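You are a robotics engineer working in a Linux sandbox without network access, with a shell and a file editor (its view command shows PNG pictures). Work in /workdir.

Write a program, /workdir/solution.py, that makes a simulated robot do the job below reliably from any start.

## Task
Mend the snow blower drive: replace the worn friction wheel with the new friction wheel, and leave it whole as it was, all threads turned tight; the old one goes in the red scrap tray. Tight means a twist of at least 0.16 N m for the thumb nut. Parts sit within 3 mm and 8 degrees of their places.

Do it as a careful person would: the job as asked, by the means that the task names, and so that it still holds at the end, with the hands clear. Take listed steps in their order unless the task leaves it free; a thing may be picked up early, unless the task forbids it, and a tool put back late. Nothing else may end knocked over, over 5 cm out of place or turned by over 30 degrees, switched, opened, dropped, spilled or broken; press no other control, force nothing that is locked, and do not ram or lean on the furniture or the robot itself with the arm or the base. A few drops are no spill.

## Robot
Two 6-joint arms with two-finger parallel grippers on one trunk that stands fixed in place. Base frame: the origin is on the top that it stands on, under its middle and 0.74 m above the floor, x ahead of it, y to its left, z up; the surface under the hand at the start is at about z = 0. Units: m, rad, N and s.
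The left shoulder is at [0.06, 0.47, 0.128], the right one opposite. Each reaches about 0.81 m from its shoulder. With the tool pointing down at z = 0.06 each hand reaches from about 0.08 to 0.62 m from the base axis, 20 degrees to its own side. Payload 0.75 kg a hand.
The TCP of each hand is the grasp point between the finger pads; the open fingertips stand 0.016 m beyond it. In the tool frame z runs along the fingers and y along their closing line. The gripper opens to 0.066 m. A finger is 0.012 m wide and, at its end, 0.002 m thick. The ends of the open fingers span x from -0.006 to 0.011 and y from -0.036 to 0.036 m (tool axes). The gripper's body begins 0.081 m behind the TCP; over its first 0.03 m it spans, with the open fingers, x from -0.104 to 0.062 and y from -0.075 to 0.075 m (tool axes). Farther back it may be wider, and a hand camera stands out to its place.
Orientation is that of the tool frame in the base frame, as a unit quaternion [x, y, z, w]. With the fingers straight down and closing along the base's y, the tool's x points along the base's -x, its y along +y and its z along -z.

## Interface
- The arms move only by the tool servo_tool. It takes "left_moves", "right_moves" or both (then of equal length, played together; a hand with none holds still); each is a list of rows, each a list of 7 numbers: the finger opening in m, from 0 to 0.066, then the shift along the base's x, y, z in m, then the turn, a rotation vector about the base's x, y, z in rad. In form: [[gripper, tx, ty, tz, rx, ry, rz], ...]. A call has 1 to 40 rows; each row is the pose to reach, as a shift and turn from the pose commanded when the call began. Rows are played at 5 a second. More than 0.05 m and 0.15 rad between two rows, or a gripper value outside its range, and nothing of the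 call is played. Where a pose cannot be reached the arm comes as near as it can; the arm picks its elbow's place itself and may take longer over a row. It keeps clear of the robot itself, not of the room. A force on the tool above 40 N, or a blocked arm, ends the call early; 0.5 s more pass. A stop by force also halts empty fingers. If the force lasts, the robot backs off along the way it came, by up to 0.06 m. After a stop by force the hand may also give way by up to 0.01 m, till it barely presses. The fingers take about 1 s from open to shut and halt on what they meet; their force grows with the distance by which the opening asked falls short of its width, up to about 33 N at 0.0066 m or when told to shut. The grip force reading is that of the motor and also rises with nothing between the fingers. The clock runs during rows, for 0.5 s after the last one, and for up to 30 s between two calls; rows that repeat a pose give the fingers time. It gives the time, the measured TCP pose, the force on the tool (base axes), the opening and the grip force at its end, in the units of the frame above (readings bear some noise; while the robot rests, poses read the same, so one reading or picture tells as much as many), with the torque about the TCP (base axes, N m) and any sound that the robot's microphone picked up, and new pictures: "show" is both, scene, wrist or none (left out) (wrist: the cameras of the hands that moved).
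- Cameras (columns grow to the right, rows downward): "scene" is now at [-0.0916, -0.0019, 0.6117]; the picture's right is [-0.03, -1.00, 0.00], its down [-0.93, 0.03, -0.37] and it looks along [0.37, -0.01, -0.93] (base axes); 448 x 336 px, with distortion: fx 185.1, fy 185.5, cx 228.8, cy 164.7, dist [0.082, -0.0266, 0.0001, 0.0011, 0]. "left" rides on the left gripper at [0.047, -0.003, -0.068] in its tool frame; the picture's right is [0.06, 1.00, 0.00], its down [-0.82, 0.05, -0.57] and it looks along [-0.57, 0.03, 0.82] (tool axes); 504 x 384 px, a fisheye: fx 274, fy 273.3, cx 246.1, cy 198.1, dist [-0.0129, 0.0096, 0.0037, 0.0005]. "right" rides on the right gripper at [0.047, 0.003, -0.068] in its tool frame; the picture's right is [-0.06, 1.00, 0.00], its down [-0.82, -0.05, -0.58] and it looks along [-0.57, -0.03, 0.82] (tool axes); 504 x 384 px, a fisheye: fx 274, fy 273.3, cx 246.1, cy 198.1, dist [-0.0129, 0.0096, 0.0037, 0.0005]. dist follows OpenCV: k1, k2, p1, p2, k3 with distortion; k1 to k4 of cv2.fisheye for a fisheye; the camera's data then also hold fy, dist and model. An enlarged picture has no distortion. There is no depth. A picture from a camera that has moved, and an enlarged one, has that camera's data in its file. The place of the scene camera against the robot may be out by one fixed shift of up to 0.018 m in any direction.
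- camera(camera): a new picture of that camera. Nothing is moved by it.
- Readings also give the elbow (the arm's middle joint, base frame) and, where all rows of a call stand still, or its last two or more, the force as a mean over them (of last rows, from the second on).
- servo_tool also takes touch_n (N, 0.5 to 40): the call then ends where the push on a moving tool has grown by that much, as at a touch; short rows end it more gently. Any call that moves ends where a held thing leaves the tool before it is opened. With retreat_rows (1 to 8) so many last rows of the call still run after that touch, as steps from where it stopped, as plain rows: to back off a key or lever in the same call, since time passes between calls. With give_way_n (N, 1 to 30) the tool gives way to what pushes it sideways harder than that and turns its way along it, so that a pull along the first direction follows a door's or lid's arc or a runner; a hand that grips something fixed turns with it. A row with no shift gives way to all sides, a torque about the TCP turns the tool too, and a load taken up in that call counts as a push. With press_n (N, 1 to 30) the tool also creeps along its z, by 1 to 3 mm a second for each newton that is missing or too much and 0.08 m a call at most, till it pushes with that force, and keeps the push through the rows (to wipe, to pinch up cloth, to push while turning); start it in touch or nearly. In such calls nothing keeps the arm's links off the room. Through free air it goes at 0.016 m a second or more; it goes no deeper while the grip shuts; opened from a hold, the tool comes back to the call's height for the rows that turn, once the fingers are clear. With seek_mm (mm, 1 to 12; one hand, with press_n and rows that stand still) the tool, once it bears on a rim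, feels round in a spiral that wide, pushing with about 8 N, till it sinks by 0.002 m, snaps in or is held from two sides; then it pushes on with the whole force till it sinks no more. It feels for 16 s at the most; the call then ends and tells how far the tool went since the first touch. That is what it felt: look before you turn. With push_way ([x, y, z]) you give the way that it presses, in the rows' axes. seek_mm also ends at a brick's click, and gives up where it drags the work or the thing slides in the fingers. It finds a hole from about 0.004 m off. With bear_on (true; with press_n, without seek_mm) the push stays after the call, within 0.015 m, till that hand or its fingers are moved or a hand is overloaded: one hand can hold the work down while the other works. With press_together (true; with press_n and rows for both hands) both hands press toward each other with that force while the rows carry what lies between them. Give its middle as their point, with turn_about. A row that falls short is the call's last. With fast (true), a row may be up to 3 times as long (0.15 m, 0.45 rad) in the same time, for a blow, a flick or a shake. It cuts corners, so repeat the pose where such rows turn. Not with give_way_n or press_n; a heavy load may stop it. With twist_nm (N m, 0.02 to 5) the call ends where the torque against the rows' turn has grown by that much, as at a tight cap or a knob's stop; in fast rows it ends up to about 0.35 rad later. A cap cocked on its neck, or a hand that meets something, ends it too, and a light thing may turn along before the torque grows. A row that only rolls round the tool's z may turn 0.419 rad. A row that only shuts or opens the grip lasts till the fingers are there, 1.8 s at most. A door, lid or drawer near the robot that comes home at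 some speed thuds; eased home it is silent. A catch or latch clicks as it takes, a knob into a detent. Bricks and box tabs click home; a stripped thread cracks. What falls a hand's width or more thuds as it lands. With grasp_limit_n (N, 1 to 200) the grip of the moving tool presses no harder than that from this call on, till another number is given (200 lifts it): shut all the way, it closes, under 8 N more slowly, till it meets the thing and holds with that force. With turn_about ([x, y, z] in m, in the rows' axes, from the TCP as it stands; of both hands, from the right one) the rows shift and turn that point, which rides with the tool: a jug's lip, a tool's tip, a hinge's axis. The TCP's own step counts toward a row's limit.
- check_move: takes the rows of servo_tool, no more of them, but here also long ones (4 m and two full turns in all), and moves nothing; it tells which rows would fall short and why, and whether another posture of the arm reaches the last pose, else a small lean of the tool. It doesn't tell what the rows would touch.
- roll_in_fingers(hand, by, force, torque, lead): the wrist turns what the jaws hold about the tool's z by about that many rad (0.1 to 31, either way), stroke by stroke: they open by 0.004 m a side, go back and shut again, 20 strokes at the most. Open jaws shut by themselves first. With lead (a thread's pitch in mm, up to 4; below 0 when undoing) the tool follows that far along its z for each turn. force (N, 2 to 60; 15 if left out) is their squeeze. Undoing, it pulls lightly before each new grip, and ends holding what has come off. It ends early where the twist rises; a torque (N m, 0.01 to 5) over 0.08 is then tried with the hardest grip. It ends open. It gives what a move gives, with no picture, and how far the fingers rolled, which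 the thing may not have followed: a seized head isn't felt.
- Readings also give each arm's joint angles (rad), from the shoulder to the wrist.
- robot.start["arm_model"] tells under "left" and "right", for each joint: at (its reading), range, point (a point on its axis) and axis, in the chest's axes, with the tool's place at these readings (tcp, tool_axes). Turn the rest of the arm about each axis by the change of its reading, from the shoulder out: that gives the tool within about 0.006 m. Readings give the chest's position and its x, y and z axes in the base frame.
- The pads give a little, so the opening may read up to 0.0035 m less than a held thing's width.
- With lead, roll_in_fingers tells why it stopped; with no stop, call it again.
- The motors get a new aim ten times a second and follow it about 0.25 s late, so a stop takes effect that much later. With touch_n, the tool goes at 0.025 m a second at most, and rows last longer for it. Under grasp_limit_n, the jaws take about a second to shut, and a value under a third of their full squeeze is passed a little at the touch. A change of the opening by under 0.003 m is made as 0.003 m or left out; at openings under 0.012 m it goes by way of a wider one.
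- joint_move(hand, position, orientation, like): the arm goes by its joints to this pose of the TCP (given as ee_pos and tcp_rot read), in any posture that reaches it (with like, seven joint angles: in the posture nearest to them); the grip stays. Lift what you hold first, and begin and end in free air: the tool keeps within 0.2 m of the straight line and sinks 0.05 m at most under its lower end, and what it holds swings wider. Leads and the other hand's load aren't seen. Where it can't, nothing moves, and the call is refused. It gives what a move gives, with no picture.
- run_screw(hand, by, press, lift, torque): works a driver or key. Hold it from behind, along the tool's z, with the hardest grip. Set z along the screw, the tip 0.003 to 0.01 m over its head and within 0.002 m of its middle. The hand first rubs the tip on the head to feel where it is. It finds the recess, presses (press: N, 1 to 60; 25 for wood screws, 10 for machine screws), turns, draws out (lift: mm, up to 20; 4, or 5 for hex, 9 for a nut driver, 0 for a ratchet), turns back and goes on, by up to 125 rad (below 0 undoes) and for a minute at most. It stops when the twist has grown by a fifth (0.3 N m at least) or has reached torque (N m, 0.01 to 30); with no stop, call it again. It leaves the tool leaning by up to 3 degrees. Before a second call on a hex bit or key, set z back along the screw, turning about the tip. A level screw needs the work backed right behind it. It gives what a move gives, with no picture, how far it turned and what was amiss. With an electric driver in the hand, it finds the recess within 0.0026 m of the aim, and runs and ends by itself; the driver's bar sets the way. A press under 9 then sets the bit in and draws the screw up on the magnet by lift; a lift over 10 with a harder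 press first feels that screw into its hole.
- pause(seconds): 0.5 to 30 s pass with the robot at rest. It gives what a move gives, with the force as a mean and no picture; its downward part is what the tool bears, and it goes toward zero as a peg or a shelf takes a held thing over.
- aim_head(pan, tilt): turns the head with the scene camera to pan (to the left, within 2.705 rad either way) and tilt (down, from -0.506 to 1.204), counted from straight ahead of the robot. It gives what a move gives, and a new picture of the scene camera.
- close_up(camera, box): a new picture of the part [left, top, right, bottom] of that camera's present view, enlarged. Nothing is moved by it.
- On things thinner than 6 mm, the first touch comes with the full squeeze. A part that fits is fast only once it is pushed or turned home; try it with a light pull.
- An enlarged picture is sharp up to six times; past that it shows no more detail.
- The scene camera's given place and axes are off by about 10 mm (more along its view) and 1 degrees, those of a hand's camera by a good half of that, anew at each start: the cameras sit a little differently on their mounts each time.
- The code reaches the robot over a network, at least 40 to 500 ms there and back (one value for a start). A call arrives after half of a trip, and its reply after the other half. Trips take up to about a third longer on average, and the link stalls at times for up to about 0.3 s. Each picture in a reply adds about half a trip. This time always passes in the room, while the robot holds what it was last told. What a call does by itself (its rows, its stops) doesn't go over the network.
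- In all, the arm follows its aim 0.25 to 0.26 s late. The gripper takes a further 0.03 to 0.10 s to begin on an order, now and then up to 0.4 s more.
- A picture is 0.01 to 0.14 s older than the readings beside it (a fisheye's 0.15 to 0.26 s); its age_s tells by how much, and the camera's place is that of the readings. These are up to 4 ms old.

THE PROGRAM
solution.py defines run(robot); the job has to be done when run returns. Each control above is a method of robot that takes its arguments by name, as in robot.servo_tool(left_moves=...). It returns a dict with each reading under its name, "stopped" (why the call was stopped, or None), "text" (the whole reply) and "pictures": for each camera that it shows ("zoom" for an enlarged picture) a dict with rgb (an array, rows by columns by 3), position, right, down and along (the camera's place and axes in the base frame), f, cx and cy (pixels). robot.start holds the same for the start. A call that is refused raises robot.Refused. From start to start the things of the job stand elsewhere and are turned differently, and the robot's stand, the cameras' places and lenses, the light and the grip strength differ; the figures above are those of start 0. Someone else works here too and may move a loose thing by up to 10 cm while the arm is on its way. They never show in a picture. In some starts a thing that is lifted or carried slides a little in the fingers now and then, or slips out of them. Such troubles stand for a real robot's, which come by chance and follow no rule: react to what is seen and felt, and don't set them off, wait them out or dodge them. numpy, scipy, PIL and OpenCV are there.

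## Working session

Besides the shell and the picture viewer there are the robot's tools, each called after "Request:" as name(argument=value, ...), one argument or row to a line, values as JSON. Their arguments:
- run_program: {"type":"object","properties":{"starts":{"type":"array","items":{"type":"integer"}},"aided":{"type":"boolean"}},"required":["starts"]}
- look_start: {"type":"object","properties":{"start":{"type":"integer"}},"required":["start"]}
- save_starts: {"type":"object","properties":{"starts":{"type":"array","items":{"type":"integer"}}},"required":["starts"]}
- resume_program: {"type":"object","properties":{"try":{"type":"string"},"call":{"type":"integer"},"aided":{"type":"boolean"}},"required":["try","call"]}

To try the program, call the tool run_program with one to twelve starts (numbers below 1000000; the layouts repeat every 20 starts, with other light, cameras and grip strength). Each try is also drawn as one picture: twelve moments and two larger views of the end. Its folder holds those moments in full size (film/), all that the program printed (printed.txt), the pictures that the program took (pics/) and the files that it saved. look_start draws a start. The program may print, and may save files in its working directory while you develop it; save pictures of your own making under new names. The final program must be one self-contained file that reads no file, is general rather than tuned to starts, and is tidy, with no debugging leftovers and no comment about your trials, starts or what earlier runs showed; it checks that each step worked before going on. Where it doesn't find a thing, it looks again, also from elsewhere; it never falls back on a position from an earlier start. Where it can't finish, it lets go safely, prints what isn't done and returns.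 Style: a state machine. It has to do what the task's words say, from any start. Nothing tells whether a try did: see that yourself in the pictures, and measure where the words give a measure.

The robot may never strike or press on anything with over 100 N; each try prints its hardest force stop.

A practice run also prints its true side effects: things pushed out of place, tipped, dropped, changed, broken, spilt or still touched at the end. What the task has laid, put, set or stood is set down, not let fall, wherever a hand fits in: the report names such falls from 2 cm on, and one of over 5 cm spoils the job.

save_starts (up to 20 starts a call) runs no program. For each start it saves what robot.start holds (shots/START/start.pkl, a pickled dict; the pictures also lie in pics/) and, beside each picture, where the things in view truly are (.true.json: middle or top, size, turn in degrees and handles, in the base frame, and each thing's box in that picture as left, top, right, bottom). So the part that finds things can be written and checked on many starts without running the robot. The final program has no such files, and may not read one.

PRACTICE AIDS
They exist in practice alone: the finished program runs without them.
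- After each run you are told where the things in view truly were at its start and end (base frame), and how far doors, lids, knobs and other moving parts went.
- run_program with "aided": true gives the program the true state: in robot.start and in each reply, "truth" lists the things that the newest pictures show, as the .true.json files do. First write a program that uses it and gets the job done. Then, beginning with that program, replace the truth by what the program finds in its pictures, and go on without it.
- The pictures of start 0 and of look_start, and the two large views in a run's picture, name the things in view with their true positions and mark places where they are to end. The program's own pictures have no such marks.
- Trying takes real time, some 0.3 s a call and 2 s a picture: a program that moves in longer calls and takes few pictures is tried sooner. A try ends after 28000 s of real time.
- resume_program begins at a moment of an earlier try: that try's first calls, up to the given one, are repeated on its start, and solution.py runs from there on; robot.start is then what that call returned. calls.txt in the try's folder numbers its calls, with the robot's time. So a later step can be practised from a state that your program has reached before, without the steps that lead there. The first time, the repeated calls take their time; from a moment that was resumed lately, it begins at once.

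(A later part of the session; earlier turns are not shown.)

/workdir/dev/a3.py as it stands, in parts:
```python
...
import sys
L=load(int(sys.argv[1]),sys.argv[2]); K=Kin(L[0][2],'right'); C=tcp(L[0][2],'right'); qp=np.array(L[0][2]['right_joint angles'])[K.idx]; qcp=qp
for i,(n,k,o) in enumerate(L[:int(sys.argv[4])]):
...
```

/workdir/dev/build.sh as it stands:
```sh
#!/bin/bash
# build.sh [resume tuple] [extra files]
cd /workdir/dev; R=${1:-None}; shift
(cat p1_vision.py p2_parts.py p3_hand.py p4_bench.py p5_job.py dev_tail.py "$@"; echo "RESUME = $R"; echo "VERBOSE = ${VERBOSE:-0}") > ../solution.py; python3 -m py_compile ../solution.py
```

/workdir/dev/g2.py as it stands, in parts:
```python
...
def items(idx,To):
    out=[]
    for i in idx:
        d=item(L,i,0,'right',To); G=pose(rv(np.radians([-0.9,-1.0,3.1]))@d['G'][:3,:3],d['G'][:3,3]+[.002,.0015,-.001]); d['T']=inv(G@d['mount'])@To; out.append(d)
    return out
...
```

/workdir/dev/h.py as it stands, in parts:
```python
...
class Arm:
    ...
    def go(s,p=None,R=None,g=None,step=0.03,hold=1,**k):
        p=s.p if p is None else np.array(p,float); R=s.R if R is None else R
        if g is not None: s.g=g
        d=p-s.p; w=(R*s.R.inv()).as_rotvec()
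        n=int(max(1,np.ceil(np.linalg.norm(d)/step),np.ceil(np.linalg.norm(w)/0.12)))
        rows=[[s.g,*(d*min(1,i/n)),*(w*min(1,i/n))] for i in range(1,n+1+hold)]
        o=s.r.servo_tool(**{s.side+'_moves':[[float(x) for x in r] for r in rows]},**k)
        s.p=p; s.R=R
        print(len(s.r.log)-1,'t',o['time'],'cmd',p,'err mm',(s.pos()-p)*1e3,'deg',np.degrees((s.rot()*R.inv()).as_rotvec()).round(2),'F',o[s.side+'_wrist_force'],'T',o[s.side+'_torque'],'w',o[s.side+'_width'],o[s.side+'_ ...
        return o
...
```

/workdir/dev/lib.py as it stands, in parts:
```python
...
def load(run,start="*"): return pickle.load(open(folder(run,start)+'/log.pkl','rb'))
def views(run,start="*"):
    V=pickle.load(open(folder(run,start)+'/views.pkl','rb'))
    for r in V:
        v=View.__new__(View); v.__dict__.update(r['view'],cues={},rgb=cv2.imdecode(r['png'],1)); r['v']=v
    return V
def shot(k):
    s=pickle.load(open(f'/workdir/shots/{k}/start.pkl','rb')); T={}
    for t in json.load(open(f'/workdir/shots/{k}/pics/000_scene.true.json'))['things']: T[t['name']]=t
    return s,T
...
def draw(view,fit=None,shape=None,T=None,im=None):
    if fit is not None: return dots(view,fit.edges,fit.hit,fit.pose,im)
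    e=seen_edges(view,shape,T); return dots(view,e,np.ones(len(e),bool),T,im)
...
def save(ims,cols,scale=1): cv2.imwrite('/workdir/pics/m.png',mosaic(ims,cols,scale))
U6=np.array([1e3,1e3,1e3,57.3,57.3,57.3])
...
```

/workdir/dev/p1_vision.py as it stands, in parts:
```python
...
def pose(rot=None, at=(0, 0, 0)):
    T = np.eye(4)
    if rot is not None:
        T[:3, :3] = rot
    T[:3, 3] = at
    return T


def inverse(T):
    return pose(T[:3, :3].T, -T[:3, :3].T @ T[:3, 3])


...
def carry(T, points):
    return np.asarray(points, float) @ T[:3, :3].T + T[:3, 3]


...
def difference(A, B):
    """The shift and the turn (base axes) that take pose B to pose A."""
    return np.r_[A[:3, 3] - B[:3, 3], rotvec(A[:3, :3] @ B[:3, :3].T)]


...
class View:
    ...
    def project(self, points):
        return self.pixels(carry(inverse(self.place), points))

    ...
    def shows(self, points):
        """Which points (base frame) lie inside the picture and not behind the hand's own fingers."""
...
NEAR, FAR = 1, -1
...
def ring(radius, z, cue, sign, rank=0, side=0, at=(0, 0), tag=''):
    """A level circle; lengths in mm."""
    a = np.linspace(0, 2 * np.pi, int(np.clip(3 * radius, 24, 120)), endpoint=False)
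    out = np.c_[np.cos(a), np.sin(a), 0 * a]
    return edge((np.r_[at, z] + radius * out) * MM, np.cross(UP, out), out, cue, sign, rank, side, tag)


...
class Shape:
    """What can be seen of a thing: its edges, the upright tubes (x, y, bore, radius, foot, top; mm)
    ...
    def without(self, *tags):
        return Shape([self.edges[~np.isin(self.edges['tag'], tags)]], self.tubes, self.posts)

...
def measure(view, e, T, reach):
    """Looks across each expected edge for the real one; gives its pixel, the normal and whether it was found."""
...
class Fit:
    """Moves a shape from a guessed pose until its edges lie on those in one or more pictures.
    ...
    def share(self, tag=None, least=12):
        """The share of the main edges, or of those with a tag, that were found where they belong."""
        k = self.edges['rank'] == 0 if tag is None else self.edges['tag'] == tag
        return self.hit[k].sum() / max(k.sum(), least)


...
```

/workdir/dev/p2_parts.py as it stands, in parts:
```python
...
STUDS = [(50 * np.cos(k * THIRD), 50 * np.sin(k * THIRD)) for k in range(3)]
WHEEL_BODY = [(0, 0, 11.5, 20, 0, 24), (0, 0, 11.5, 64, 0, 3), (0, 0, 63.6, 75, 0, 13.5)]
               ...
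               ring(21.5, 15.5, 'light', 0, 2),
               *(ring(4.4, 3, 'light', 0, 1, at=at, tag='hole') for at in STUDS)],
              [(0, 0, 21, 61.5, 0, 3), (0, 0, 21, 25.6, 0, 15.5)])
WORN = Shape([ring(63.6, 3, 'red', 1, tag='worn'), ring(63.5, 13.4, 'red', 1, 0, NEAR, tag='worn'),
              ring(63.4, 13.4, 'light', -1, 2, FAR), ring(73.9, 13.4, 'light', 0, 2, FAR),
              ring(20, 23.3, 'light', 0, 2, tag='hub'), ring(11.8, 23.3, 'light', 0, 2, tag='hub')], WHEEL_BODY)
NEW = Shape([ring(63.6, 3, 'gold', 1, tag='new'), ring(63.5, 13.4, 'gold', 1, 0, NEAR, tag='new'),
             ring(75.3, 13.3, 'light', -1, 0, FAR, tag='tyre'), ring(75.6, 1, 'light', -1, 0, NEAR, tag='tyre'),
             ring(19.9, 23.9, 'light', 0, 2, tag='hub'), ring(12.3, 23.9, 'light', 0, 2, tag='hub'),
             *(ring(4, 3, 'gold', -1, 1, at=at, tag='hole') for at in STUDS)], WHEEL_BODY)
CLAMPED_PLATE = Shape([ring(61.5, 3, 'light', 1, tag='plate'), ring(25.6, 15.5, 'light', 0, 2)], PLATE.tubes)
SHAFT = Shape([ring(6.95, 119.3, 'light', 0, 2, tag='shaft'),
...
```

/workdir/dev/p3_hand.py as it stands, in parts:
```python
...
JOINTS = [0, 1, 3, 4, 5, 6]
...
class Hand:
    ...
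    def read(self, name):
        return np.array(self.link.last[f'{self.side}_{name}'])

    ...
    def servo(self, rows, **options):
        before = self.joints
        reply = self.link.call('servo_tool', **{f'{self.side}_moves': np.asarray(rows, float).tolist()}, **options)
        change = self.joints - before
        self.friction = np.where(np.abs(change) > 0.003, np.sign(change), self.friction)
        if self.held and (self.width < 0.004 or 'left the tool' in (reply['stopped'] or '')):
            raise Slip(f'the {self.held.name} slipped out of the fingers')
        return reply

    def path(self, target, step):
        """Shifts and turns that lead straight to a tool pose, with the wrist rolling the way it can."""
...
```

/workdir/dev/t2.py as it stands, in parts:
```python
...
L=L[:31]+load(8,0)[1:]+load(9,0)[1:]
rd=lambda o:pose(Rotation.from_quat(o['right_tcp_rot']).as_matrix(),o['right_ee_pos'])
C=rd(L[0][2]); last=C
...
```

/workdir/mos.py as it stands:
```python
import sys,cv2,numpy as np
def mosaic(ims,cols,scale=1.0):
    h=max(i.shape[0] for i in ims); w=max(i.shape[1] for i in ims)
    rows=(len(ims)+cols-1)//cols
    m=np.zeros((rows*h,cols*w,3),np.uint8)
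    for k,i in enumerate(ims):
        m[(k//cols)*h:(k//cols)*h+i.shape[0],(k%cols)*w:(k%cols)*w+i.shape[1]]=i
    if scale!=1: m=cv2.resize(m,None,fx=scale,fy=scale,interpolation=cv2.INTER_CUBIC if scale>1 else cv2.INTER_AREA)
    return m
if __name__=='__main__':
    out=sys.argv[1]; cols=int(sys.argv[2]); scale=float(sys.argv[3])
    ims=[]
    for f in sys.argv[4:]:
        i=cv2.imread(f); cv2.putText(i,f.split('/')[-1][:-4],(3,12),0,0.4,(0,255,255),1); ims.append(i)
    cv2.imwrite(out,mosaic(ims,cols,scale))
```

```bash
cd /workdir/dev; cat > t7.py <<'E'
from lib import *
V=views(15,'4'); r=[x for x in V if x['n']==368][0]; v=r['v']
im=v.rgb[...,::-1].copy()
f=Fit(v,NEW.without('hole'),r['pose'],[.006,.006,.003,.03,.03,.02])
print(f.share(),f.share('new'),f.share('tyre'),f.x*U6)
a=cv2.resize(im,None,fx=2,fy=2,interpolation=cv2.INTER_CUBIC)
b=cv2.resize(draw(v,f),None,fx=2,fy=2,interpolation=cv2.INTER_CUBIC)
save([a,b],2,1)
# radial profile
P=f.pose; eye=carry(inverse(P),v.place[:3,3]); print(eye)
E
python3 t7.py
```

```text
0.7307692307692307 0.5148514851485149 1.0 [-0.2472  0.1701  0.6188 -0.8026 -0.7278 -0.0026]
[ 0.0141 -0.0467  0.1551]
```

View /workdir/pics/m.png

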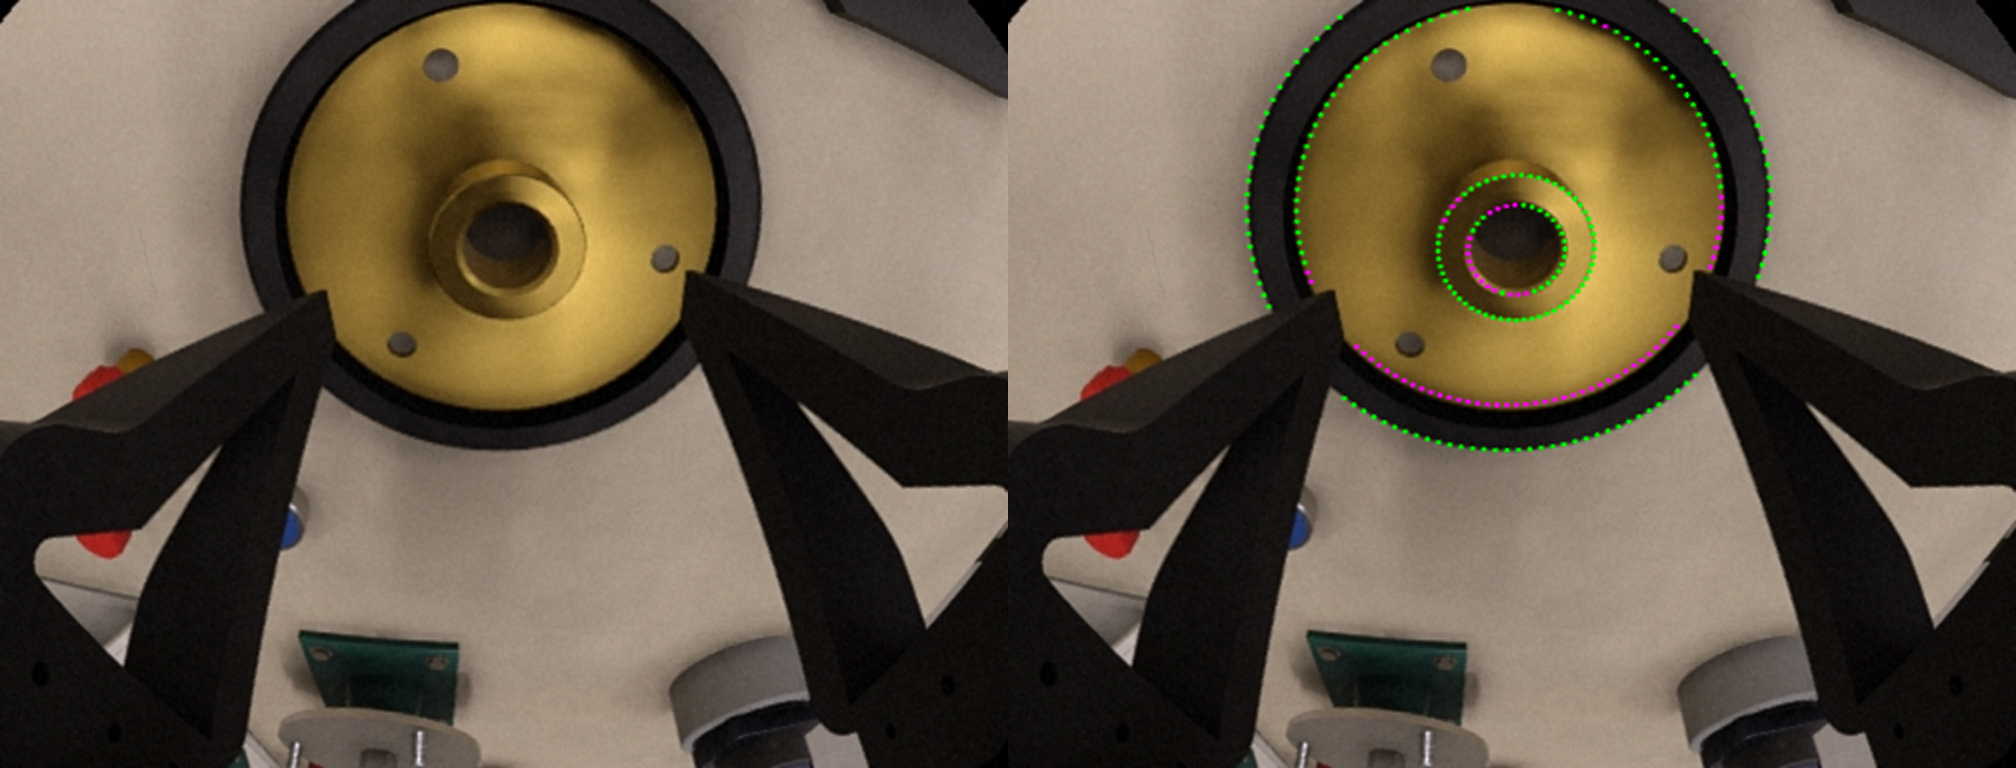

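```bash
cd /workdir/dev; cat > t7.py <<'E'
from lib import *
V=views(15,'4'); r=[x for x in V if x['n']==368][0]; v=r['v']
S=Shape([NEW.edges[np.isin(NEW.edges['tag'],('tyre','hub'))]],NEW.tubes)
f=Fit(v,S,r['pose'],[.006,.006,.003,.03,.03,.02]); P=f.pose; print(f.x*U6,f.share())
for cue in ('light','gold'):
  for z in (3,):
    e=ring(64,z,cue,1); e=e[v.shows(carry(P,e['at']))]
    uv,n,found=measure(v,e,P,6); p0=v.project(carry(P,e['at'])); d=((uv-p0)*n).sum(1)
    k=((v.project(carry(P,e['at']+1e-3*e['out']))-p0)*n).sum(1)
    a=np.degrees(np.arctan2(e['at'][:,1],e['at'][:,0]))
    print(cue,z,[(int(x),round(y,1)) for x,y in zip(a[::4],(64+d/k)[::4])])
e=ring(64,13.3,'light',-1); e=e[v.shows(carry(P,e['at']))]
uv,n,found=measure(v,e,P,4); p0=v.project(carry(P,e['at'])); d=((uv-p0)*n).sum(1)
k=((v.project(carry(P,e['at']+1e-3*e['out']))-p0)*n).sum(1); a=np.degrees(np.arctan2(e['at'][:,1],e['at'][:,0]))
print([(int(x),round(y,1)) for x,y in zip(a[::4],(64+d/k)[::4])])
E
python3 t7.py | sed 's/np.float64//g'
```

```text
[-0.5024  0.488   0.0727 -0.6256 -0.9     0.001 ] 1.0
light 3 [(0, (64.8)), (11, (64.9)), (45, (65.4)), (57, (65.4)), (69, (65.7)), (81, (65.7)), (92, (66.0)), (105, (66.1)), (117, (66.1)), (129, (66.0)), (140, (66.0)), (153, (65.6)), (-174, (65.3)), (-162, (65.0)), (-150, (64.6)), (-138, (64.5)), (-126, (64.0)), (-114, (64.0)), (-102, (63.9)), (-72, (64.4)), (-60, (64.4)), (-48, (64.5)), (-36, (64.5)), (-24, (64.7)), (-12, (64.7))]
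gold 3 [(0, (64.8)), (11, (64.9)), (45, (65.4)), (57, (65.4)), (69, (65.7)), (81, (65.7)), (92, (66.1)), (105, (66.2)), (117, (66.1)), (129, (66.1)), (140, (66.0)), (153, (65.6)), (-174, (65.3)), (-162, (65.0)), (-150, (64.5)), (-138, (64.5)), (-126, (63.9)), (-114, (63.9)), (-102, (63.9)), (-72, (64.5)), (-60, (64.4)), (-48, (64.5)), (-36, (64.5)), (-24, (64.5)), (-12, (64.6))]
[(0, (64.7)), (11, (64.7)), (48, (65.5)), (59, (65.2)), (72, (65.5)), (83, (65.7)), (96, (65.9)), (108, (65.7)), (119, (65.4)), (131, (65.4)), (144, (65.4)), (156, (65.0)), (-171, (64.4)), (-159, (64.5)), (-147, (64.2)), (-135, (64.2)), (-123, (64.3)), (-111, (64.1)), (-99, (64.3)), (-60, (64.6)), (-48, (64.6)), (-36, (64.5)), (-24, (64.5)), (-12, (64.5))]
```

```bash
cd /workdir/dev; python3 -c "
from lib import *
s,T=shot(4)
for k,v in T.items(): print(k,{a:b for a,b in v.items() if a not in('name','box')})
"; python3 resid.py 15:4 15:0 | grep -E "worn|hub|new|tyre"
```

```text
new friction wheel {'centre': [0.192, -0.284, 0.012], 'size': [0.151, 0.151, 0.024], 'yaw': -155.0, 'tilt': 0, 'foot_top_z': [0.0, 0.024]}
clamp plate {'centre': [0.24, 0.0, 0.061], 'size': [0.123, 0.123, 0.016], 'yaw': -90.0, 'tilt': 0, 'foot_top_z': [0.053, 0.069]}
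thumb nut {'centre': [0.215, -0.043, 0.073], 'size': [0.027, 0.027, 0.033], 'yaw': -90.0, 'tilt': 0, 'foot_top_z': [0.056, 0.089]}
ball bearing {'centre': [0.24, 0.0, 0.111], 'size': [0.04, 0.04, 0.012], 'yaw': -90.0, 'tilt': 0, 'foot_top_z': [0.105, 0.117]}
worn friction wheel {'centre': [0.24, 0.0, 0.062], 'size': [0.151, 0.151, 0.024], 'yaw': -90.0, 'tilt': 0, 'foot_top_z': [0.05, 0.074]}
scrap {'top': [0.23, 0.27, 0.004], 'size': [0.184, 0.184], 'yaw': -90.0}
leaflet {'centre': [0.463, 0.149, 0.133], 'size': [0.42, 0.193, 0.265], 'yaw': -88.0, 'tilt': 0, 'foot_top_z': [0.0, 0.265]}
red scrap tray {'centre': [0.23, 0.27, 0.013], 'size': [0.19, 0.19, 0.025], 'yaw': -90.0, 'tilt': 0, 'foot_top_z': [0.0, 0.025]}
drive hub 20.0 73 F 86 -0.04 +-0.69 found 0.50 hit 0.35
drive hub 20.0 73 N 117 -0.19 +-0.20 found 0.97 hit 0.93
drive worn 63.6 53 F 438 -0.08 +-0.22 found 0.93 hit 0.94
held worn 63.6 3 F 156 -0.14 +-0.14 found 0.99 hit 0.99
see new 63.6 3 F 100 1.06 +-1.29 found 1.00 hit 0.46
see tyre 75.3 13 F 82 -0.15 +-0.23 found 1.00 hit 1.00
```

```bash
cd /workdir/dev; python3 - <<'E'
s=open('p2_parts.py').read()
s=s.replace("NEW = Shape([ring(63.6, 3, 'gold', 1, tag='new'), ring(63.5, 13.4, 'gold', 1, 0, NEAR, tag='new'),","NEW = Shape([ring(64.9, 3, 'gold', 1, tag='new'), ring(64.8, 13.4, 'gold', 1, 0, NEAR, tag='new'),")
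s=s.replace("for at in STUDS)], WHEEL_BODY)\nCLAMPED","for at in STUDS)],\n            [(0, 0, 11.5, 20, 0, 24), (0, 0, 11.5, 65, 0, 3), (0, 0, 64.9, 75, 0, 13.5)])\nCLAMPED")
open('p2_parts.py','w').write(s)
E
VERBOSE=1 ./build.sh "(15,4,361)"
```

```text
(no output)
```

Request:
resume_program(
  try="015_start4",
  call=361,
  aided=true,
)

```text
start 4: the program ran to its end; ended at 1021 s after 135 calls; force stops 0; side effects: fw plate is still touched; picture: runs/016_start4/film.png
truly, at the start (base frame, m): new friction wheel middle [0.192, -0.284, 0.012], turned -155.0 degrees; clamp plate middle [0.24, 0.0, 0.061], turned -90.0 degrees; thumb nut middle [0.29, 0.0, 0.073], turned -90.0 degrees; thumb nut middle [0.215, 0.043, 0.073], turned -90.0 degrees; thumb nut middle [0.215, -0.043, 0.073], turned -90.0 degrees; ball bearing middle [0.24, 0.0, 0.111], turned -90.0 degrees; worn friction wheel middle [0.24, 0.0, 0.062], turned -90.0 degrees; scrap top [0.23, 0.27, 0.004], turned -90.0 degrees; leaflet middle [0.463, 0.149, 0.133], turned -88.0 degrees; red scrap tray middle [0.23, 0.27, 0.013], turned -90.0 degrees
truly, at the end (base frame, m): new friction wheel middle [0.241, 0.0, 0.062], turned -90.0 degrees; clamp plate middle [0.24, 0.0, 0.067], turned -91.0 degrees; thumb nut middle [0.357, -0.16, 0.017], turned -171.0 degrees; thumb nut middle [0.294, 0.486, 0.017], turned -22.0 degrees; thumb nut middle [0.324, -0.227, 0.017], turned -123.0 degrees; ball bearing middle [0.282, -0.164, 0.006], turned -142.0 degrees; worn friction wheel middle [0.231, 0.27, 0.016], turned -120.0 degrees; scrap top [0.23, 0.27, 0.004], turned -90.0 degrees; leaflet middle [0.463, 0.149, 0.133], turned -88.0 degrees; red scrap tray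 middle [0.23, 0.27, 0.013], turned -90.0 degrees
While trying to put the clamp plate on: the clamp plate does not go down to its seat.
    496 mount_disc:1179 < fit_plate:1380 < run:1320 F[-1.5,0.7,-3.9] T[-0.17,-0.08,0.09] w51.5 stopped in row 3 (left hand): the force on the tool changed by as much 
Not done: put the clamp plate on
361:FIT_WHEEL 422:FIT_PLATE 496:GIVE_UP wall 86
```

```bash
cd /workdir/dev; cut -c1-220 ../runs/016_start4/notes.txt
```

```text
361 state === FIT_WHEEL t=773 wall=0
361 plan new wheel right lean 0 cost 2.5 hd 100->101 end [0.239,0.0,0.05]
366 go r [195.0,-287.0,151.0] tries 1 miss [-1.8,0.6,3.3,1.0,-0.6,-0.1] F[-0.1,-0.4,1.3] T[-0.05,0.03,-0.04] w65.9  
367 go r [195.0,-287.0,85.0] tries 1 miss [-0.5,-2.4,4.1,0.6,-0.2,-0.7] F[1.4,0.3,1.6] T[-0.03,0.04,0.05] w65.9  
368 see r 0.97 hub:0.81 new:0.95 tyre:1.00 x[-2.7,4.1,-1.1,-0.1,-0.7,0.0] at[193.0,-284.3,-1.1] yaw0.1 [([0.192, -0.284, 0.012], -155.0, 0)]
368 holes r 0.97 hole:0.86 hub:0.80 new:0.95 tyre:1.00 x[-0.0,-0.0,0.0,-0.0,-0.0,-0.1] at[193.0,-284.3,-1.1] yaw56.9 [([0.192, -0.284, 0.012], -155.0, 0)]
368 plan new wheel right lean 0 cost 2.0 hd 40->104 end [0.239,0.0,0.05]
371 go r [193.0,-283.0,151.0] tries 1 miss [-2.0,-2.5,-5.0,0.5,1.4,-0.1] F[0.8,-0.2,-0.1] T[0.01,0.02,0.05] w65.9  
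372 go r [193.0,-283.0,85.0] tries 1 miss [0.8,-1.8,2.0,0.6,-0.1,-0.1] F[-0.3,0.4,1.1] T[-0.1,0.04,0.0] w65.9  
373 see r 0.99 hub:0.76 new:0.99 tyre:1.00 x[0.4,-0.2,-1.3,-0.2,-0.2,-0.0] at[192.3,-284.0,-1.3] yaw56.9 [([0.192, -0.284, 0.012], -155.0, 0)]
373 holes r 0.99 hole:0.94 hub:0.77 new:0.98 tyre:1.00 x[-0.0,-0.0,0.1,0.0,-0.1,0.0] at[192.4,-284.0,-1.2] yaw56.9 [([0.192, -0.284, 0.012], -155.0, 0)]
378 go r [193.0,-283.0,50.0] tries 5 miss [-0.2,-1.0,0.5,-0.2,0.1,-0.1] F[-1.1,-0.4,0.1] T[-0.06,0.02,0.0] w57.0  
379 see r 1.00 hub:0.54 new:1.00 tyre:1.00 x[0.2,0.2,-0.1,0.4,0.7,0.0] at[191.8,-283.9,-0.1] yaw57.0 [([0.192, -0.284, 0.012], -155.0, 0)]
379 holes r 1.00 hole:0.68 hub:0.53 new:1.00 tyre:1.00 x[0.0,-0.1,0.1,0.2,0.0,0.3] at[191.9,-284.0,-0.0] yaw57.2 [([0.192, -0.284, 0.012], -155.0, 0)]
380 go r [194.0,-283.0,25.0] tries 1 miss [0.8,-0.1,0.5,0.0,0.0,0.0] F[-0.8,0.5,1.5] T[-0.03,0.01,-0.01] w57.0  
381 clasp new wheel [192.7,-283.7,23.2] F[-0.5,0.1,4.6] T[-0.2,-0.11,-0.06] w39.4   [([0.192, -0.284, 0.012], -155.0, 0)]
383 held r 1.00 hole:0.78 hub:0.60 new:1.00 tyre:1.00 x[0.9,0.3,-0.2,0.0,-0.5,0.0] pad[-0.7,0.3,-2.0] axis[0.9,0.0]
389 go r [239.0,1.0,158.0] tries 3 miss [-0.6,-0.7,2.5,0.4,-0.0,-0.3] F[-0.4,1.9,-3.7] T[0.03,0.01,0.04] w39.4  
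390 held r 0.98 hole:0.67 hub:0.68 new:1.00 tyre:0.97 x[0.3,0.3,0.2,0.4,-0.2,0.1] pad[-0.4,0.6,-1.8] axis[1.1,0.4]
395 go r [239.0,1.0,158.0] tries 5 miss [-1.2,-0.8,-0.8,-0.3,0.1,0.1] F[1.5,2.8,-3.9] T[-0.04,0.07,-0.03] w39.4  
396 go r [239.0,1.0,148.0] tries 1 miss [1.1,-1.1,-0.2,-0.3,-0.0,-0.3] F[1.8,5.0,-3.3] T[-0.01,-0.03,0.03] w39.4  
397 held r 0.95 hole:0.61 hub:0.78 new:0.94 tyre:0.95 x[-0.1,0.0,-0.0,0.0,0.1,0.1] pad[-0.5,0.6,-1.9] axis[1.0,0.4]
402 go r [239.0,1.0,148.0] tries 5 miss [-0.3,-2.4,-1.5,-0.7,0.3,-0.2] F[1.1,1.8,-1.9] T[-0.03,0.07,-0.01] w39.4  
407 go r [239.0,1.0,146.0] tries 5 miss [-0.9,-1.5,-0.0,-0.4,0.1,0.1] F[0.9,3.2,-3.5] T[0.04,-0.04,0.0] w39.4  
408 lower [-1.5,-0.6,7.1,0.7,-0.3,0.3] F[0.8,3.5,-1.5] T[-0.03,0.0,0.04] w39.4  
409 lower [-1.3,-0.1,2.2,0.5,-0.1,0.2] F[0.2,0.5,-1.9] T[-0.03,0.04,0.0] w39.4 stopped in row 3 (right hand): the force on the tool changed by as muc 
410 lower [-1.3,-0.2,1.7,0.2,-0.0,0.2] F[-1.1,-1.6,-3.4] T[0.09,0.0,-0.01] w39.4  
410 feel z over target -4.3 rim 38.0 [0.0,0.0] 0.0 [([0.239, -0.001, 0.092], -90.0, 1)]
415 go r [239.0,1.0,97.0] tries 5 miss [-0.2,0.4,1.1,0.1,-0.0,0.0] F[0.2,2.9,-5.2] T[0.02,-0.04,-0.04] w39.4  
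416 lower [-0.4,0.0,20.0,0.6,0.1,-0.1] F[-0.7,-1.0,-3.1] T[0.02,-0.05,0.03] w39.4 stopped in row 7 (right hand): the force on the tool changed by as muc 
417 lower [-0.2,0.4,5.6,0.4,-0.0,0.0] F[-0.3,-1.1,-3.2] T[-0.02,0.02,0.02] w39.4 stopped in row 7 (right hand): the force on the tool changed by as muc 
418 lower [-0.1,-0.1,4.4,0.4,-0.0,0.1] F[-0.1,-0.5,-1.8] T[0.02,-0.11,0.03] w39.4 stopped in row 3 (right hand): the force on the tool changed by as muc 
419 lower [0.1,0.4,4.3,0.4,-0.2,0.2] F[-1.5,-3.1,-0.4] T[0.03,-0.2,0.05] w39.4  
419 feel z over target -1.7 rim 21.0 [0.0,0.0] 0.0 [([0.241, 0.0, 0.062], -90.0, 0)]
421 release new wheel [239.4,2.2,71.5] F[-0.2,0.0,0.5] T[0.0,-0.02,-0.04] w57.3   [([0.241, 0.0, 0.062], -90.0, 0)]
422 state === FIT_PLATE t=888 wall=38
422 plan clamp plate left lean 0 cost 3.4 hd 60->-90 end [0.239,0.0,0.053]
427 go l [400.0,530.0,151.0] tries 1 miss [6.5,2.0,6.7,-0.1,-1.4,0.8] F[-2.7,-0.8,-0.2] T[0.01,0.07,-0.05] w65.6  
429 go l [400.0,530.0,80.0] tries 2 miss [0.4,-0.8,5.9,0.0,-0.8,-0.6] F[2.5,0.2,-0.7] T[0.01,-0.05,0.03] w65.6  
430 see l 0.63 plate:0.63 x[0.4,-0.0,-0.0,-0.2,-0.5,-0.0] at[398.4,529.4,-0.0] yaw150.9 [([0.4, 0.531, 0.008], 60.0, 0)]
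430 holes l 0.64 hole:1.00 plate:0.64 x[-0.0,0.0,0.0,0.0,-0.1,0.0] at[398.4,529.4,-0.0] yaw150.9 [([0.4, 0.531, 0.008], 60.0, 0)]
430 plan clamp plate left lean 0 cost 3.4 hd 60->-90 end [0.239,0.0,0.053]
431 go l [400.0,530.0,80.0] tries 1 miss [2.1,0.6,2.0,-0.2,-0.8,0.3] F[-1.3,-1.2,-1.9] T[0.0,0.06,0.03] w65.6  
432 see l 0.65 plate:0.65 x[1.3,3.5,-0.0,0.1,0.2,-0.0] at[398.8,529.0,-0.0] yaw150.9 [([0.4, 0.531, 0.008], 60.0, 0)]
432 holes l 0.66 hole:1.00 plate:0.66 x[-0.0,0.0,0.0,0.1,-0.0,-0.1] at[398.8,529.0,-0.0] yaw150.9 [([0.4, 0.531, 0.008], 60.0, 0)]
437 go l [399.0,531.0,46.0] tries 5 miss [-0.1,-0.3,-1.0,-0.1,0.2,-0.1] F[2.8,-0.3,-1.4] T[-0.05,0.05,-0.01] w65.6  
438 see l 0.74 plate:0.74 x[1.2,3.6,0.2,0.2,0.3,0.0] at[398.4,529.4,0.2] yaw150.9 [([0.4, 0.531, 0.008], 60.0, 0)]
438 holes l 0.72 hole:1.00 plate:0.72 x[-0.0,0.0,0.0,0.1,0.0,-0.1] at[398.4,529.4,0.2] yaw150.8 [([0.4, 0.531, 0.008], 60.0, 0)]
441 go l [399.0,531.0,20.0] tries 3 miss [-0.4,-0.3,0.1,0.1,-0.1,0.0] F[0.6,0.4,-2.0] T[-0.01,0.03,-0.06] w65.6  
442 clasp clamp plate [400.2,531.1,20.9] F[-1.0,0.3,1.3] T[0.02,-0.04,-0.04] w51.5   [([0.4, 0.531, 0.008], 60.0, 0)]
444 held l 0.74 hole:0.90 plate:0.74 x[0.2,0.2,-0.1,-0.4,-0.1,0.1] pad[0.8,0.2,0.3] axis[-0.0,-0.4]
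452 go l [239.0,-2.0,156.0] tries 2 miss [-1.2,1.0,1.9,-0.3,-0.0,0.1] F[-1.4,2.6,-4.0] T[-0.07,0.01,0.02] w51.5  
453 held l 0.94 hole:0.90 plate:0.94 x[0.1,-0.2,0.1,-0.3,-0.1,0.1] pad[0.9,0.0,0.4] axis[0.1,-0.6]
458 go l [239.0,-2.0,156.0] tries 5 miss [-0.1,-0.4,-3.9,0.3,-0.1,0.4] F[-1.9,5.0,-4.3] T[0.0,0.0,0.03] w51.5  
459 go l [239.0,-2.0,146.0] tries 1 miss [-0.5,0.2,-0.6,0.1,0.2,0.0] F[0.9,-2.8,-1.4] T[0.05,-0.01,-0.06] w51.5  
460 held l 0.93 hole:0.92 plate:0.93 x[0.1,-0.2,-0.0,-0.3,-0.1,-0.2] pad[1.0,-0.2,0.4] axis[0.2,-0.9]
465 go l [239.0,-2.0,146.0] tries 5 miss [1.6,-0.0,0.6,-0.1,-0.3,0.5] F[0.2,0.4,-3.1] T[-0.02,0.01,0.0] w51.5  
470 go l [239.0,-2.0,144.0] tries 5 miss [0.4,1.0,0.5,0.3,-0.0,0.2] F[-0.4,-0.7,-3.5] T[-0.08,-0.05,0.07] w51.5  
471 lower [-0.1,-1.9,43.5,-0.6,-0.2,-0.2] F[-0.1,-0.6,-3.0] T[-0.02,-0.02,-0.05] w51.5 stopped in row 3 (left hand): the force on the tool changed by as much 
472 lower [-0.3,-0.5,5.2,-1.0,-0.5,-0.0] F[-0.2,-2.4,-1.5] T[0.03,-0.01,0.05] w51.5  
473 lower [-0.9,3.1,-2.5,0.7,0.1,-0.2] F[0.0,-0.2,-0.3] T[0.0,-0.03,-0.01] w51.5 stopped in row 3 (left hand): the force on the tool changed by as much 
474 lower [-1.3,2.8,-2.4,0.6,0.2,-0.2] F[-0.5,0.1,-3.4] T[0.0,-0.01,0.0] w51.5 stopped in row 3 (left hand): the force on the tool changed by as much 
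474 feel z over target -8.4 rim 38.0 [0.0,0.0] 0.0 [([0.24, 0.003, 0.083], -90.0, 1)]
479 go l [239.0,-2.0,95.0] tries 5 miss [-1.1,2.0,0.7,0.6,0.2,0.0] F[0.7,-2.9,-3.1] T[0.01,-0.01,0.02] w51.5  
480 lower [1.1,-2.1,26.1,-0.7,-0.3,-0.0] F[0.6,-0.6,0.0] T[0.04,0.02,0.03] w51.5 stopped in row 3 (left hand): the force on the tool changed by as much 
481 lower [0.3,-1.2,24.9,-0.5,-0.1,-0.0] F[-0.4,2.2,-3.8] T[-0.07,0.03,0.03] w51.5 stopped in row 3 (left hand): the force on the tool changed by as much 
481 feel z over target 18.9 rim 18.0 [0.0,0.0] 0.0 [([0.241, -0.001, 0.081], -90.0, 4)]
483 go l [239.0,-2.0,95.0] tries 2 miss [-0.3,-0.1,-0.7,-0.1,0.1,0.0] F[-1.1,2.2,-3.8] T[-0.04,0.0,-0.02] w51.5  
484 lower [1.8,-4.0,25.3,-1.3,-0.6,0.1] F[0.8,-2.0,1.7] T[0.04,0.07,0.0] w51.5 stopped in row 5 (left hand): the force on the tool changed by as much 
485 lower [0.2,-1.6,24.5,-0.7,-0.0,0.3] F[-1.2,3.5,-3.3] T[-0.07,0.01,0.0] w51.5 stopped in row 3 (left hand): the force on the tool changed by as much 
485 feel z over target 18.5 rim 18.0 [0.0,0.0] 1.3 [([0.241, -0.002, 0.081], -88.0, 5)]
490 go l [239.0,-2.0,95.0] tries 5 miss [-0.6,-1.1,-0.0,-0.3,-0.1,-0.1] F[-0.2,-2.9,-3.5] T[0.0,-0.02,-0.01] w51.5  
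491 lower [-0.1,-1.4,22.8,-0.8,-0.4,0.1] F[0.0,-2.3,4.7] T[0.22,0.08,-0.02] w51.5 stopped in row 5 (left hand): the force on the tool changed by as much 
492 lower [-0.2,-0.7,20.8,-0.9,-0.6,0.1] F[-1.0,1.0,-2.8] T[-0.1,-0.05,0.05] w51.5 stopped in row 2 (left hand): the force on the tool changed by as much 
493 lower [-0.3,-0.7,18.5,-1.0,-0.6,0.1] F[0.5,0.8,-5.1] T[-0.13,-0.11,0.17] w51.5 stopped in row 3 (left hand): the force on the tool changed by as much 
494 lower [-0.5,-0.6,13.6,-0.7,0.0,0.3] F[0.1,1.0,-5.5] T[-0.14,-0.12,0.19] w51.5 stopped in row 5 (left hand): the force on the tool changed by as much 
495 lower [-0.5,-0.2,10.7,-0.3,0.0,0.1] F[-0.4,0.9,-3.6] T[-0.15,-0.08,0.13] w51.5 stopped in row 4 (left hand): the force on the tool changed by as much 
496 lower [-0.5,-0.3,10.8,-0.1,0.2,0.1] F[-1.5,0.7,-3.9] T[-0.17,-0.08,0.09] w51.5 stopped in row 3 (left hand): the force on the tool changed by as much 
496 feel z over target 4.8 rim 18.0 [0.0,0.0] -1.3 [([0.24, 0.0, 0.067], -91.0, 6)]
496 trouble the clamp plate does not go down to its seat
496 trouble [('new frict', [0.241, 0.0, 0.062], 0), ('clamp pla', [0.24, 0.0, 0.067], 6), ('thumb nut', [0.357, -0.16, 0.017], 0), ('thumb nut', [0.294, 0.486, 0.017], 0), ('thumb nut', [0.324, -0.227, 0.017], 0), ('ball
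496 state === GIVE_UP t=1021 wall=86
```

```bash
cd /workdir/dev; cat > mv.py <<'E'
# mv.py run start from to base : requested and achieved moves
from lib import *
run,st,a,b,base=int(sys.argv[1]),sys.argv[2],int(sys.argv[3]),int(sys.argv[4]),int(sys.argv[5])
L=load(run,st)
def rd(o,s): return pose(Rotation.from_quat(o[s+'_tcp_rot']).as_matrix(),o[s+'_ee_pos'])
last={}
r=lambda v,k=1: str(np.round(v,k).tolist()).replace(' ','')
for i,(n,k,o) in enumerate(L):
    prev=dict(last); last.update(o)
    if a<=i+base<=b and n=='servo_tool':
        s='left' if 'left_moves' in k else 'right'; rows=np.array(k[s+'_moves'])
        d=difference(rd(last,s),rd(prev,s))*U6; dj=(np.array(last[s+'_joint angles'])-prev[s+'_joint angles'])[JOINTS]*1e3
        print(i+base,len(rows),'ask',r(rows[-1,1:]*U6),'got',r(d),'dj',r(dj,0),'F',r(last[s+'_wrist_force']),k.get('touch_n',''),(o['stopped'] or '')[11:17],'%.1f'%(last['time']-prev['time']))
E
python3 mv.py 16 4 453 496 361; python3 - <<'E'
import sys; sys.path.insert(0,'/workdir/dev')
from lib import *
L=load(16,'4'); print(L[471-361][2]['text'])
E
```

```text
454 5 ask [-0.2,1.3,2.0,-0.2,0.3,0.3] got [-0.7,-1.3,-0.3,-0.2,0.1,-0.2] dj [0.0,0.0,1.0,6.0,-6.0,-2.0] F [1.4,-4.6,-1.7]   2.5
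455 5 ask [2.2,3.2,2.3,0.0,0.2,0.7] got [-0.7,2.2,-1.3,0.3,0.6,0.2] dj [-1.0,-2.0,6.0,7.0,5.0,0.0] F [1.7,-5.0,-1.3]   2.0
456 5 ask [-0.3,-2.8,7.8,-0.9,-0.7,-0.1] got [1.1,0.6,2.5,0.2,-0.2,0.4] dj [-2.0,-1.0,-6.0,-7.0,7.0,7.0] F [0.5,0.4,-4.4]   1.8
457 5 ask [-2.1,1.3,-2.4,0.2,0.1,-0.5] got [-0.2,-1.7,1.8,-1.1,-0.2,0.0] dj [2.0,-7.0,7.0,3.0,-16.0,0.0] F [3.1,-6.1,-1.1]   1.9
458 5 ask [0.5,-2.0,-5.3,0.8,0.1,-0.3] got [-0.4,1.5,3.2,0.3,0.2,-0.7] dj [0.0,0.0,-8.0,0.0,16.0,-11.0] F [-1.9,5.0,-4.3]   1.9
459 5 ask [-0.7,1.4,-16.8,0.8,0.1,0.4] got [0.4,-0.6,-13.3,0.2,-0.3,0.4] dj [0.0,0.0,43.0,-5.0,-46.0,7.0] F [0.9,-2.8,-1.4]   2.0
461 5 ask [4.3,-0.8,3.1,-0.5,0.4,0.0] got [-0.3,0.6,0.9,0.1,0.6,0.1] dj [-2.0,1.0,-9.0,10.0,13.0,-1.0] F [-1.8,5.2,-4.0]   2.5
462 5 ask [0.2,-0.4,-1.5,0.1,-0.1,-0.2] got [0.2,-0.7,0.1,-0.2,0.1,0.1] dj [0.0,2.0,0.0,0.0,-4.0,0.0] F [-1.7,3.5,-3.0]   1.9
463 5 ask [-2.8,-0.5,-1.7,0.4,-0.1,-0.6] got [1.0,-0.2,-0.4,-0.0,-0.3,-0.6] dj [0.0,0.0,0.0,-5.0,-2.0,-9.0] F [-0.2,-0.3,-2.3]   1.9
464 5 ask [-1.6,0.3,-1.2,0.3,0.3,0.3] got [-1.6,0.2,-2.0,0.5,-0.0,-0.2] dj [3.0,4.0,0.0,0.0,4.0,0.0] F [0.0,0.2,-1.3]   2.0
465 5 ask [3.4,1.6,5.3,-0.6,0.1,0.9] got [-1.1,0.3,0.2,0.0,0.5,-0.0] dj [-1.0,0.0,0.0,5.0,3.0,0.0] F [0.2,0.4,-3.1]   1.9
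466 5 ask [1.8,1.9,-3.1,0.2,-0.4,0.5] got [2.9,-0.3,-1.1,-0.2,-0.4,0.8] dj [-4.0,0.0,4.0,-3.0,-10.0,9.0] F [1.7,-3.2,-2.0]   1.9
467 5 ask [-4.1,-0.8,0.1,-0.0,0.3,-0.8] got [-0.4,1.2,-0.9,0.3,0.2,-0.1] dj [0.0,0.0,3.0,0.0,3.0,0.0] F [0.1,-0.9,-2.7]   1.9
468 5 ask [-1.1,-1.0,0.6,-0.2,-0.0,-0.2] got [-0.5,-0.1,-0.2,-0.1,0.1,0.0] dj [0.0,0.0,0.0,2.0,-1.0,-2.0] F [0.8,-3.1,-1.6]   1.9
469 5 ask [0.7,-3.5,5.0,-0.9,-0.4,-0.2] got [-0.7,-1.7,-0.5,-0.2,-0.1,-0.2] dj [2.0,0.0,2.0,0.0,-7.0,0.0] F [-1.2,1.8,-3.8]   1.9
470 5 ask [0.6,1.0,1.3,0.1,-0.1,0.0] got [-0.1,-0.1,0.8,-0.2,0.0,-0.2] dj [0.0,0.0,-2.0,1.0,0.0,-4.0] F [-0.4,-0.7,-3.5]   1.8
471 13 ask [0.4,1.0,-46.5,0.3,-0.0,0.2] got [0.3,-0.9,-3.0,-0.3,-0.2,0.0] dj [2.0,0.0,11.0,0.0,-16.0,0.0] F [-0.1,-0.6,-3.0] 4.0 row 3  1.6
472 12 ask [0.1,1.9,-43.5,0.6,0.1,0.2] got [-0.2,1.4,-38.3,-0.5,-0.3,0.2] dj [0.0,0.0,127.0,-3.0,-138.0,0.0] F [-0.2,-2.4,-1.5] 4.0  3.3
473 3 ask [0.3,0.5,-5.2,1.1,0.4,0.0] got [-0.6,3.6,-7.7,1.8,0.4,-0.2] dj [0.0,13.0,2.0,-4.0,14.0,0.0] F [0.0,-0.2,-0.3] 4.0 row 3  1.8
474 3 ask [0.9,-3.1,2.5,-0.7,-0.0,0.2] got [-0.4,-0.3,0.1,-0.2,0.2,0.0] dj [0.0,0.0,0.0,2.0,0.0,0.0] F [-0.5,0.1,-3.4] 4.0 row 3  1.7
475 5 ask [2.8,-6.9,4.5,-1.5,-0.5,0.3] got [1.4,-3.6,1.0,-0.9,-0.4,0.2] dj [0.0,2.0,-5.0,0.0,-12.0,2.0] F [-1.0,4.1,-3.3]   1.8
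476 5 ask [-0.1,0.8,-0.6,0.3,0.3,-0.3] got [-0.2,0.2,0.7,0.3,0.2,-0.1] dj [0.0,2.0,-7.0,2.0,10.0,0.0] F [-1.9,4.8,-3.6]   2.0
477 5 ask [-0.4,2.7,-3.0,0.4,0.2,0.1] got [0.4,-1.0,-1.6,-0.4,-0.2,0.0] dj [0.0,2.0,3.0,0.0,-12.0,0.0] F [1.0,-2.4,-3.0]   1.9
478 5 ask [0.9,-0.2,2.8,-0.1,0.2,0.1] got [-1.2,2.7,1.7,0.9,0.7,0.1] dj [-2.0,0.0,-7.0,5.0,24.0,-2.0] F [-2.1,4.8,-3.4]   1.9
479 5 ask [0.8,-0.8,4.4,-1.0,-0.7,-0.1] got [2.0,-3.1,-2.1,-1.1,-0.5,-0.1] dj [0.0,0.0,7.0,-3.0,-27.0,-1.0] F [0.7,-2.9,-3.1]   1.8
480 8 ask [-1.1,2.0,-26.3,0.6,0.1,0.0] got [0.0,-0.1,-0.2,-0.2,-0.2,0.0] dj [0.0,-2.0,4.0,0.0,-6.0,0.0] F [0.6,-0.6,0.0] 4.0 row 3  1.5
481 8 ask [-1.1,2.1,-26.1,0.7,0.3,0.0] got [-0.8,0.9,-1.2,0.2,0.2,-0.0] dj [0.0,0.0,5.0,1.0,2.0,0.0] F [-0.4,2.2,-3.8] 4.0 row 3  1.4
482 5 ask [0.7,-1.4,6.2,-0.0,-0.2,1.5] got [0.8,1.0,1.4,0.3,-0.2,1.3] dj [0.0,0.0,-5.0,-5.0,10.0,22.0] F [-0.9,2.4,-3.9]   1.9
483 5 ask [-1.9,-0.1,0.7,0.1,0.3,0.0] got [-0.8,0.3,1.4,0.2,0.1,-0.0] dj [0.0,0.0,-5.0,2.0,7.0,2.0] F [-1.1,2.2,-3.8]   1.8
484 8 ask [-0.3,-0.1,-27.7,-0.1,0.1,0.0] got [1.5,-4.1,-2.4,-1.4,-0.4,0.2] dj [0.0,0.0,8.0,2.0,-33.0,2.0] F [0.8,-2.0,1.7] 4.0 row 5  2.0
485 8 ask [-1.8,4.0,-25.3,1.3,0.5,-0.1] got [-1.6,2.4,-0.8,0.6,0.6,0.2] dj [-2.0,-2.0,7.0,5.0,9.0,0.0] F [-1.2,3.5,-3.3] 4.0 row 3  1.5
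486 5 ask [1.0,-1.3,-0.1,0.8,-0.3,-3.3] got [0.5,1.1,0.7,1.2,-0.1,-2.8] dj [2.0,12.0,-26.0,-9.0,31.0,-46.0] F [-2.0,3.7,-2.3]   1.9
487 5 ask [-1.0,0.3,3.6,-0.7,0.1,-0.0] got [-0.1,-1.1,-0.6,-0.1,0.1,-0.3] dj [0.0,4.0,-3.0,0.0,0.0,-5.0] F [-1.9,2.5,-3.3]   1.9
488 5 ask [-0.5,1.6,2.4,-0.4,-0.0,0.5] got [0.4,-1.1,-0.6,-0.3,-0.1,0.0] dj [2.0,0.0,3.0,0.0,-8.0,0.0] F [0.9,-3.9,-1.5]   1.9
489 5 ask [-0.8,2.8,3.0,-0.1,0.1,0.3] got [-1.2,1.9,-1.6,-0.1,0.2,0.2] dj [-2.0,-7.0,18.0,5.0,-11.0,2.0] F [3.2,-7.1,-3.4]   1.9
490 5 ask [1.4,-1.2,7.3,-0.4,-0.4,0.1] got [0.7,1.9,4.6,0.3,-0.0,0.2] dj [-2.0,-5.0,-7.0,-3.0,18.0,3.0] F [-0.2,-2.9,-3.5]   1.9
491 8 ask [-0.6,-1.1,-27.0,-0.3,-0.1,-0.1] got [-0.7,-2.5,-4.2,-1.2,-0.4,-0.1] dj [4.0,-6.0,22.0,2.0,-39.0,0.0] F [0.0,-2.3,4.7] 4.0 row 5  1.8
492 7 ask [0.1,1.4,-22.8,0.8,0.3,-0.1] got [-0.1,0.7,-2.0,-0.1,-0.2,0.0] dj [0.0,-3.0,16.0,-4.0,-15.0,0.0] F [-1.0,1.0,-2.8] 4.0 row 2  1.3
493 7 ask [0.2,0.7,-20.8,0.9,0.6,-0.1] got [-0.1,0.0,-2.3,-0.1,0.1,-0.0] dj [0.0,0.0,7.0,0.0,-9.0,0.0] F [0.5,0.8,-5.1] 4.0 row 3  1.6
494 6 ask [0.3,0.7,-18.5,1.0,0.5,-0.1] got [-0.2,0.1,-4.9,0.3,0.6,0.2] dj [-2.0,10.0,-3.0,7.0,2.0,2.0] F [0.1,1.0,-5.5] 4.0 row 5  1.9
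495 5 ask [0.5,0.6,-13.6,0.7,-0.1,-0.3] got [0.0,0.4,-2.9,0.5,-0.0,-0.2] dj [0.0,7.0,-4.0,-2.0,3.0,-2.0] F [-0.4,0.9,-3.6] 4.0 row 4  1.8
496 4 ask [0.5,0.2,-10.7,0.3,-0.0,-0.1] got [0.0,-0.1,0.1,0.2,0.2,-0.0] dj [0.0,2.0,-3.0,0.0,4.0,0.0] F [-1.5,0.7,-3.9] 4.0 row 3  1.5
time: 975.3
left_ee_pos: [0.2404, -0.0056, 0.1441]
left_tcp_rot: [0.725, 0.689, -0.009, 0.0]
left_wrist_force: [-0.1, -0.6, -3.0]
left_torque: [-0.02, -0.02, -0.05]
left_width: 0.0515
left_grasp_force: 32.9
left_joint angles: [1.203, 0.552, 0.0, 1.049, 0.017, 1.536, -0.421]
left_elbow: [0.135, 0.2761, 0.3518]
right_ee_pos: [0.2813, -0.4691, 0.2894]
right_tcp_rot: [0.031, 0.999, -0.004, 0.022]
right_wrist_force: [0.1, -0.3, -0.2]
right_torque: [0.04, -0.01, -0.01]
right_width: 0.0573
right_grasp_force: 0.0
right_joint angles: [0.012, -0.461, 0.0, 1.812, -0.009, 1.749, 0.072]
right_elbow: [-0.02, -0.471, 0.423]
left joints allow a turn about the tool's z of: [2.618, -3.491]
chest position: [0.0001, -0.0, 0.1281]
chest axes: [[1.0, 0.0, 0.0], [0.0, 1.0, 0.0], [0.0, 0.0, 1.0]]
head pan, tilt: [0.0, 1.201]
stopped in row 3 (left hand): the force on the tool changed by as much as was asked; the commanded pose now lies on the row's line, as far along as the tool got
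```

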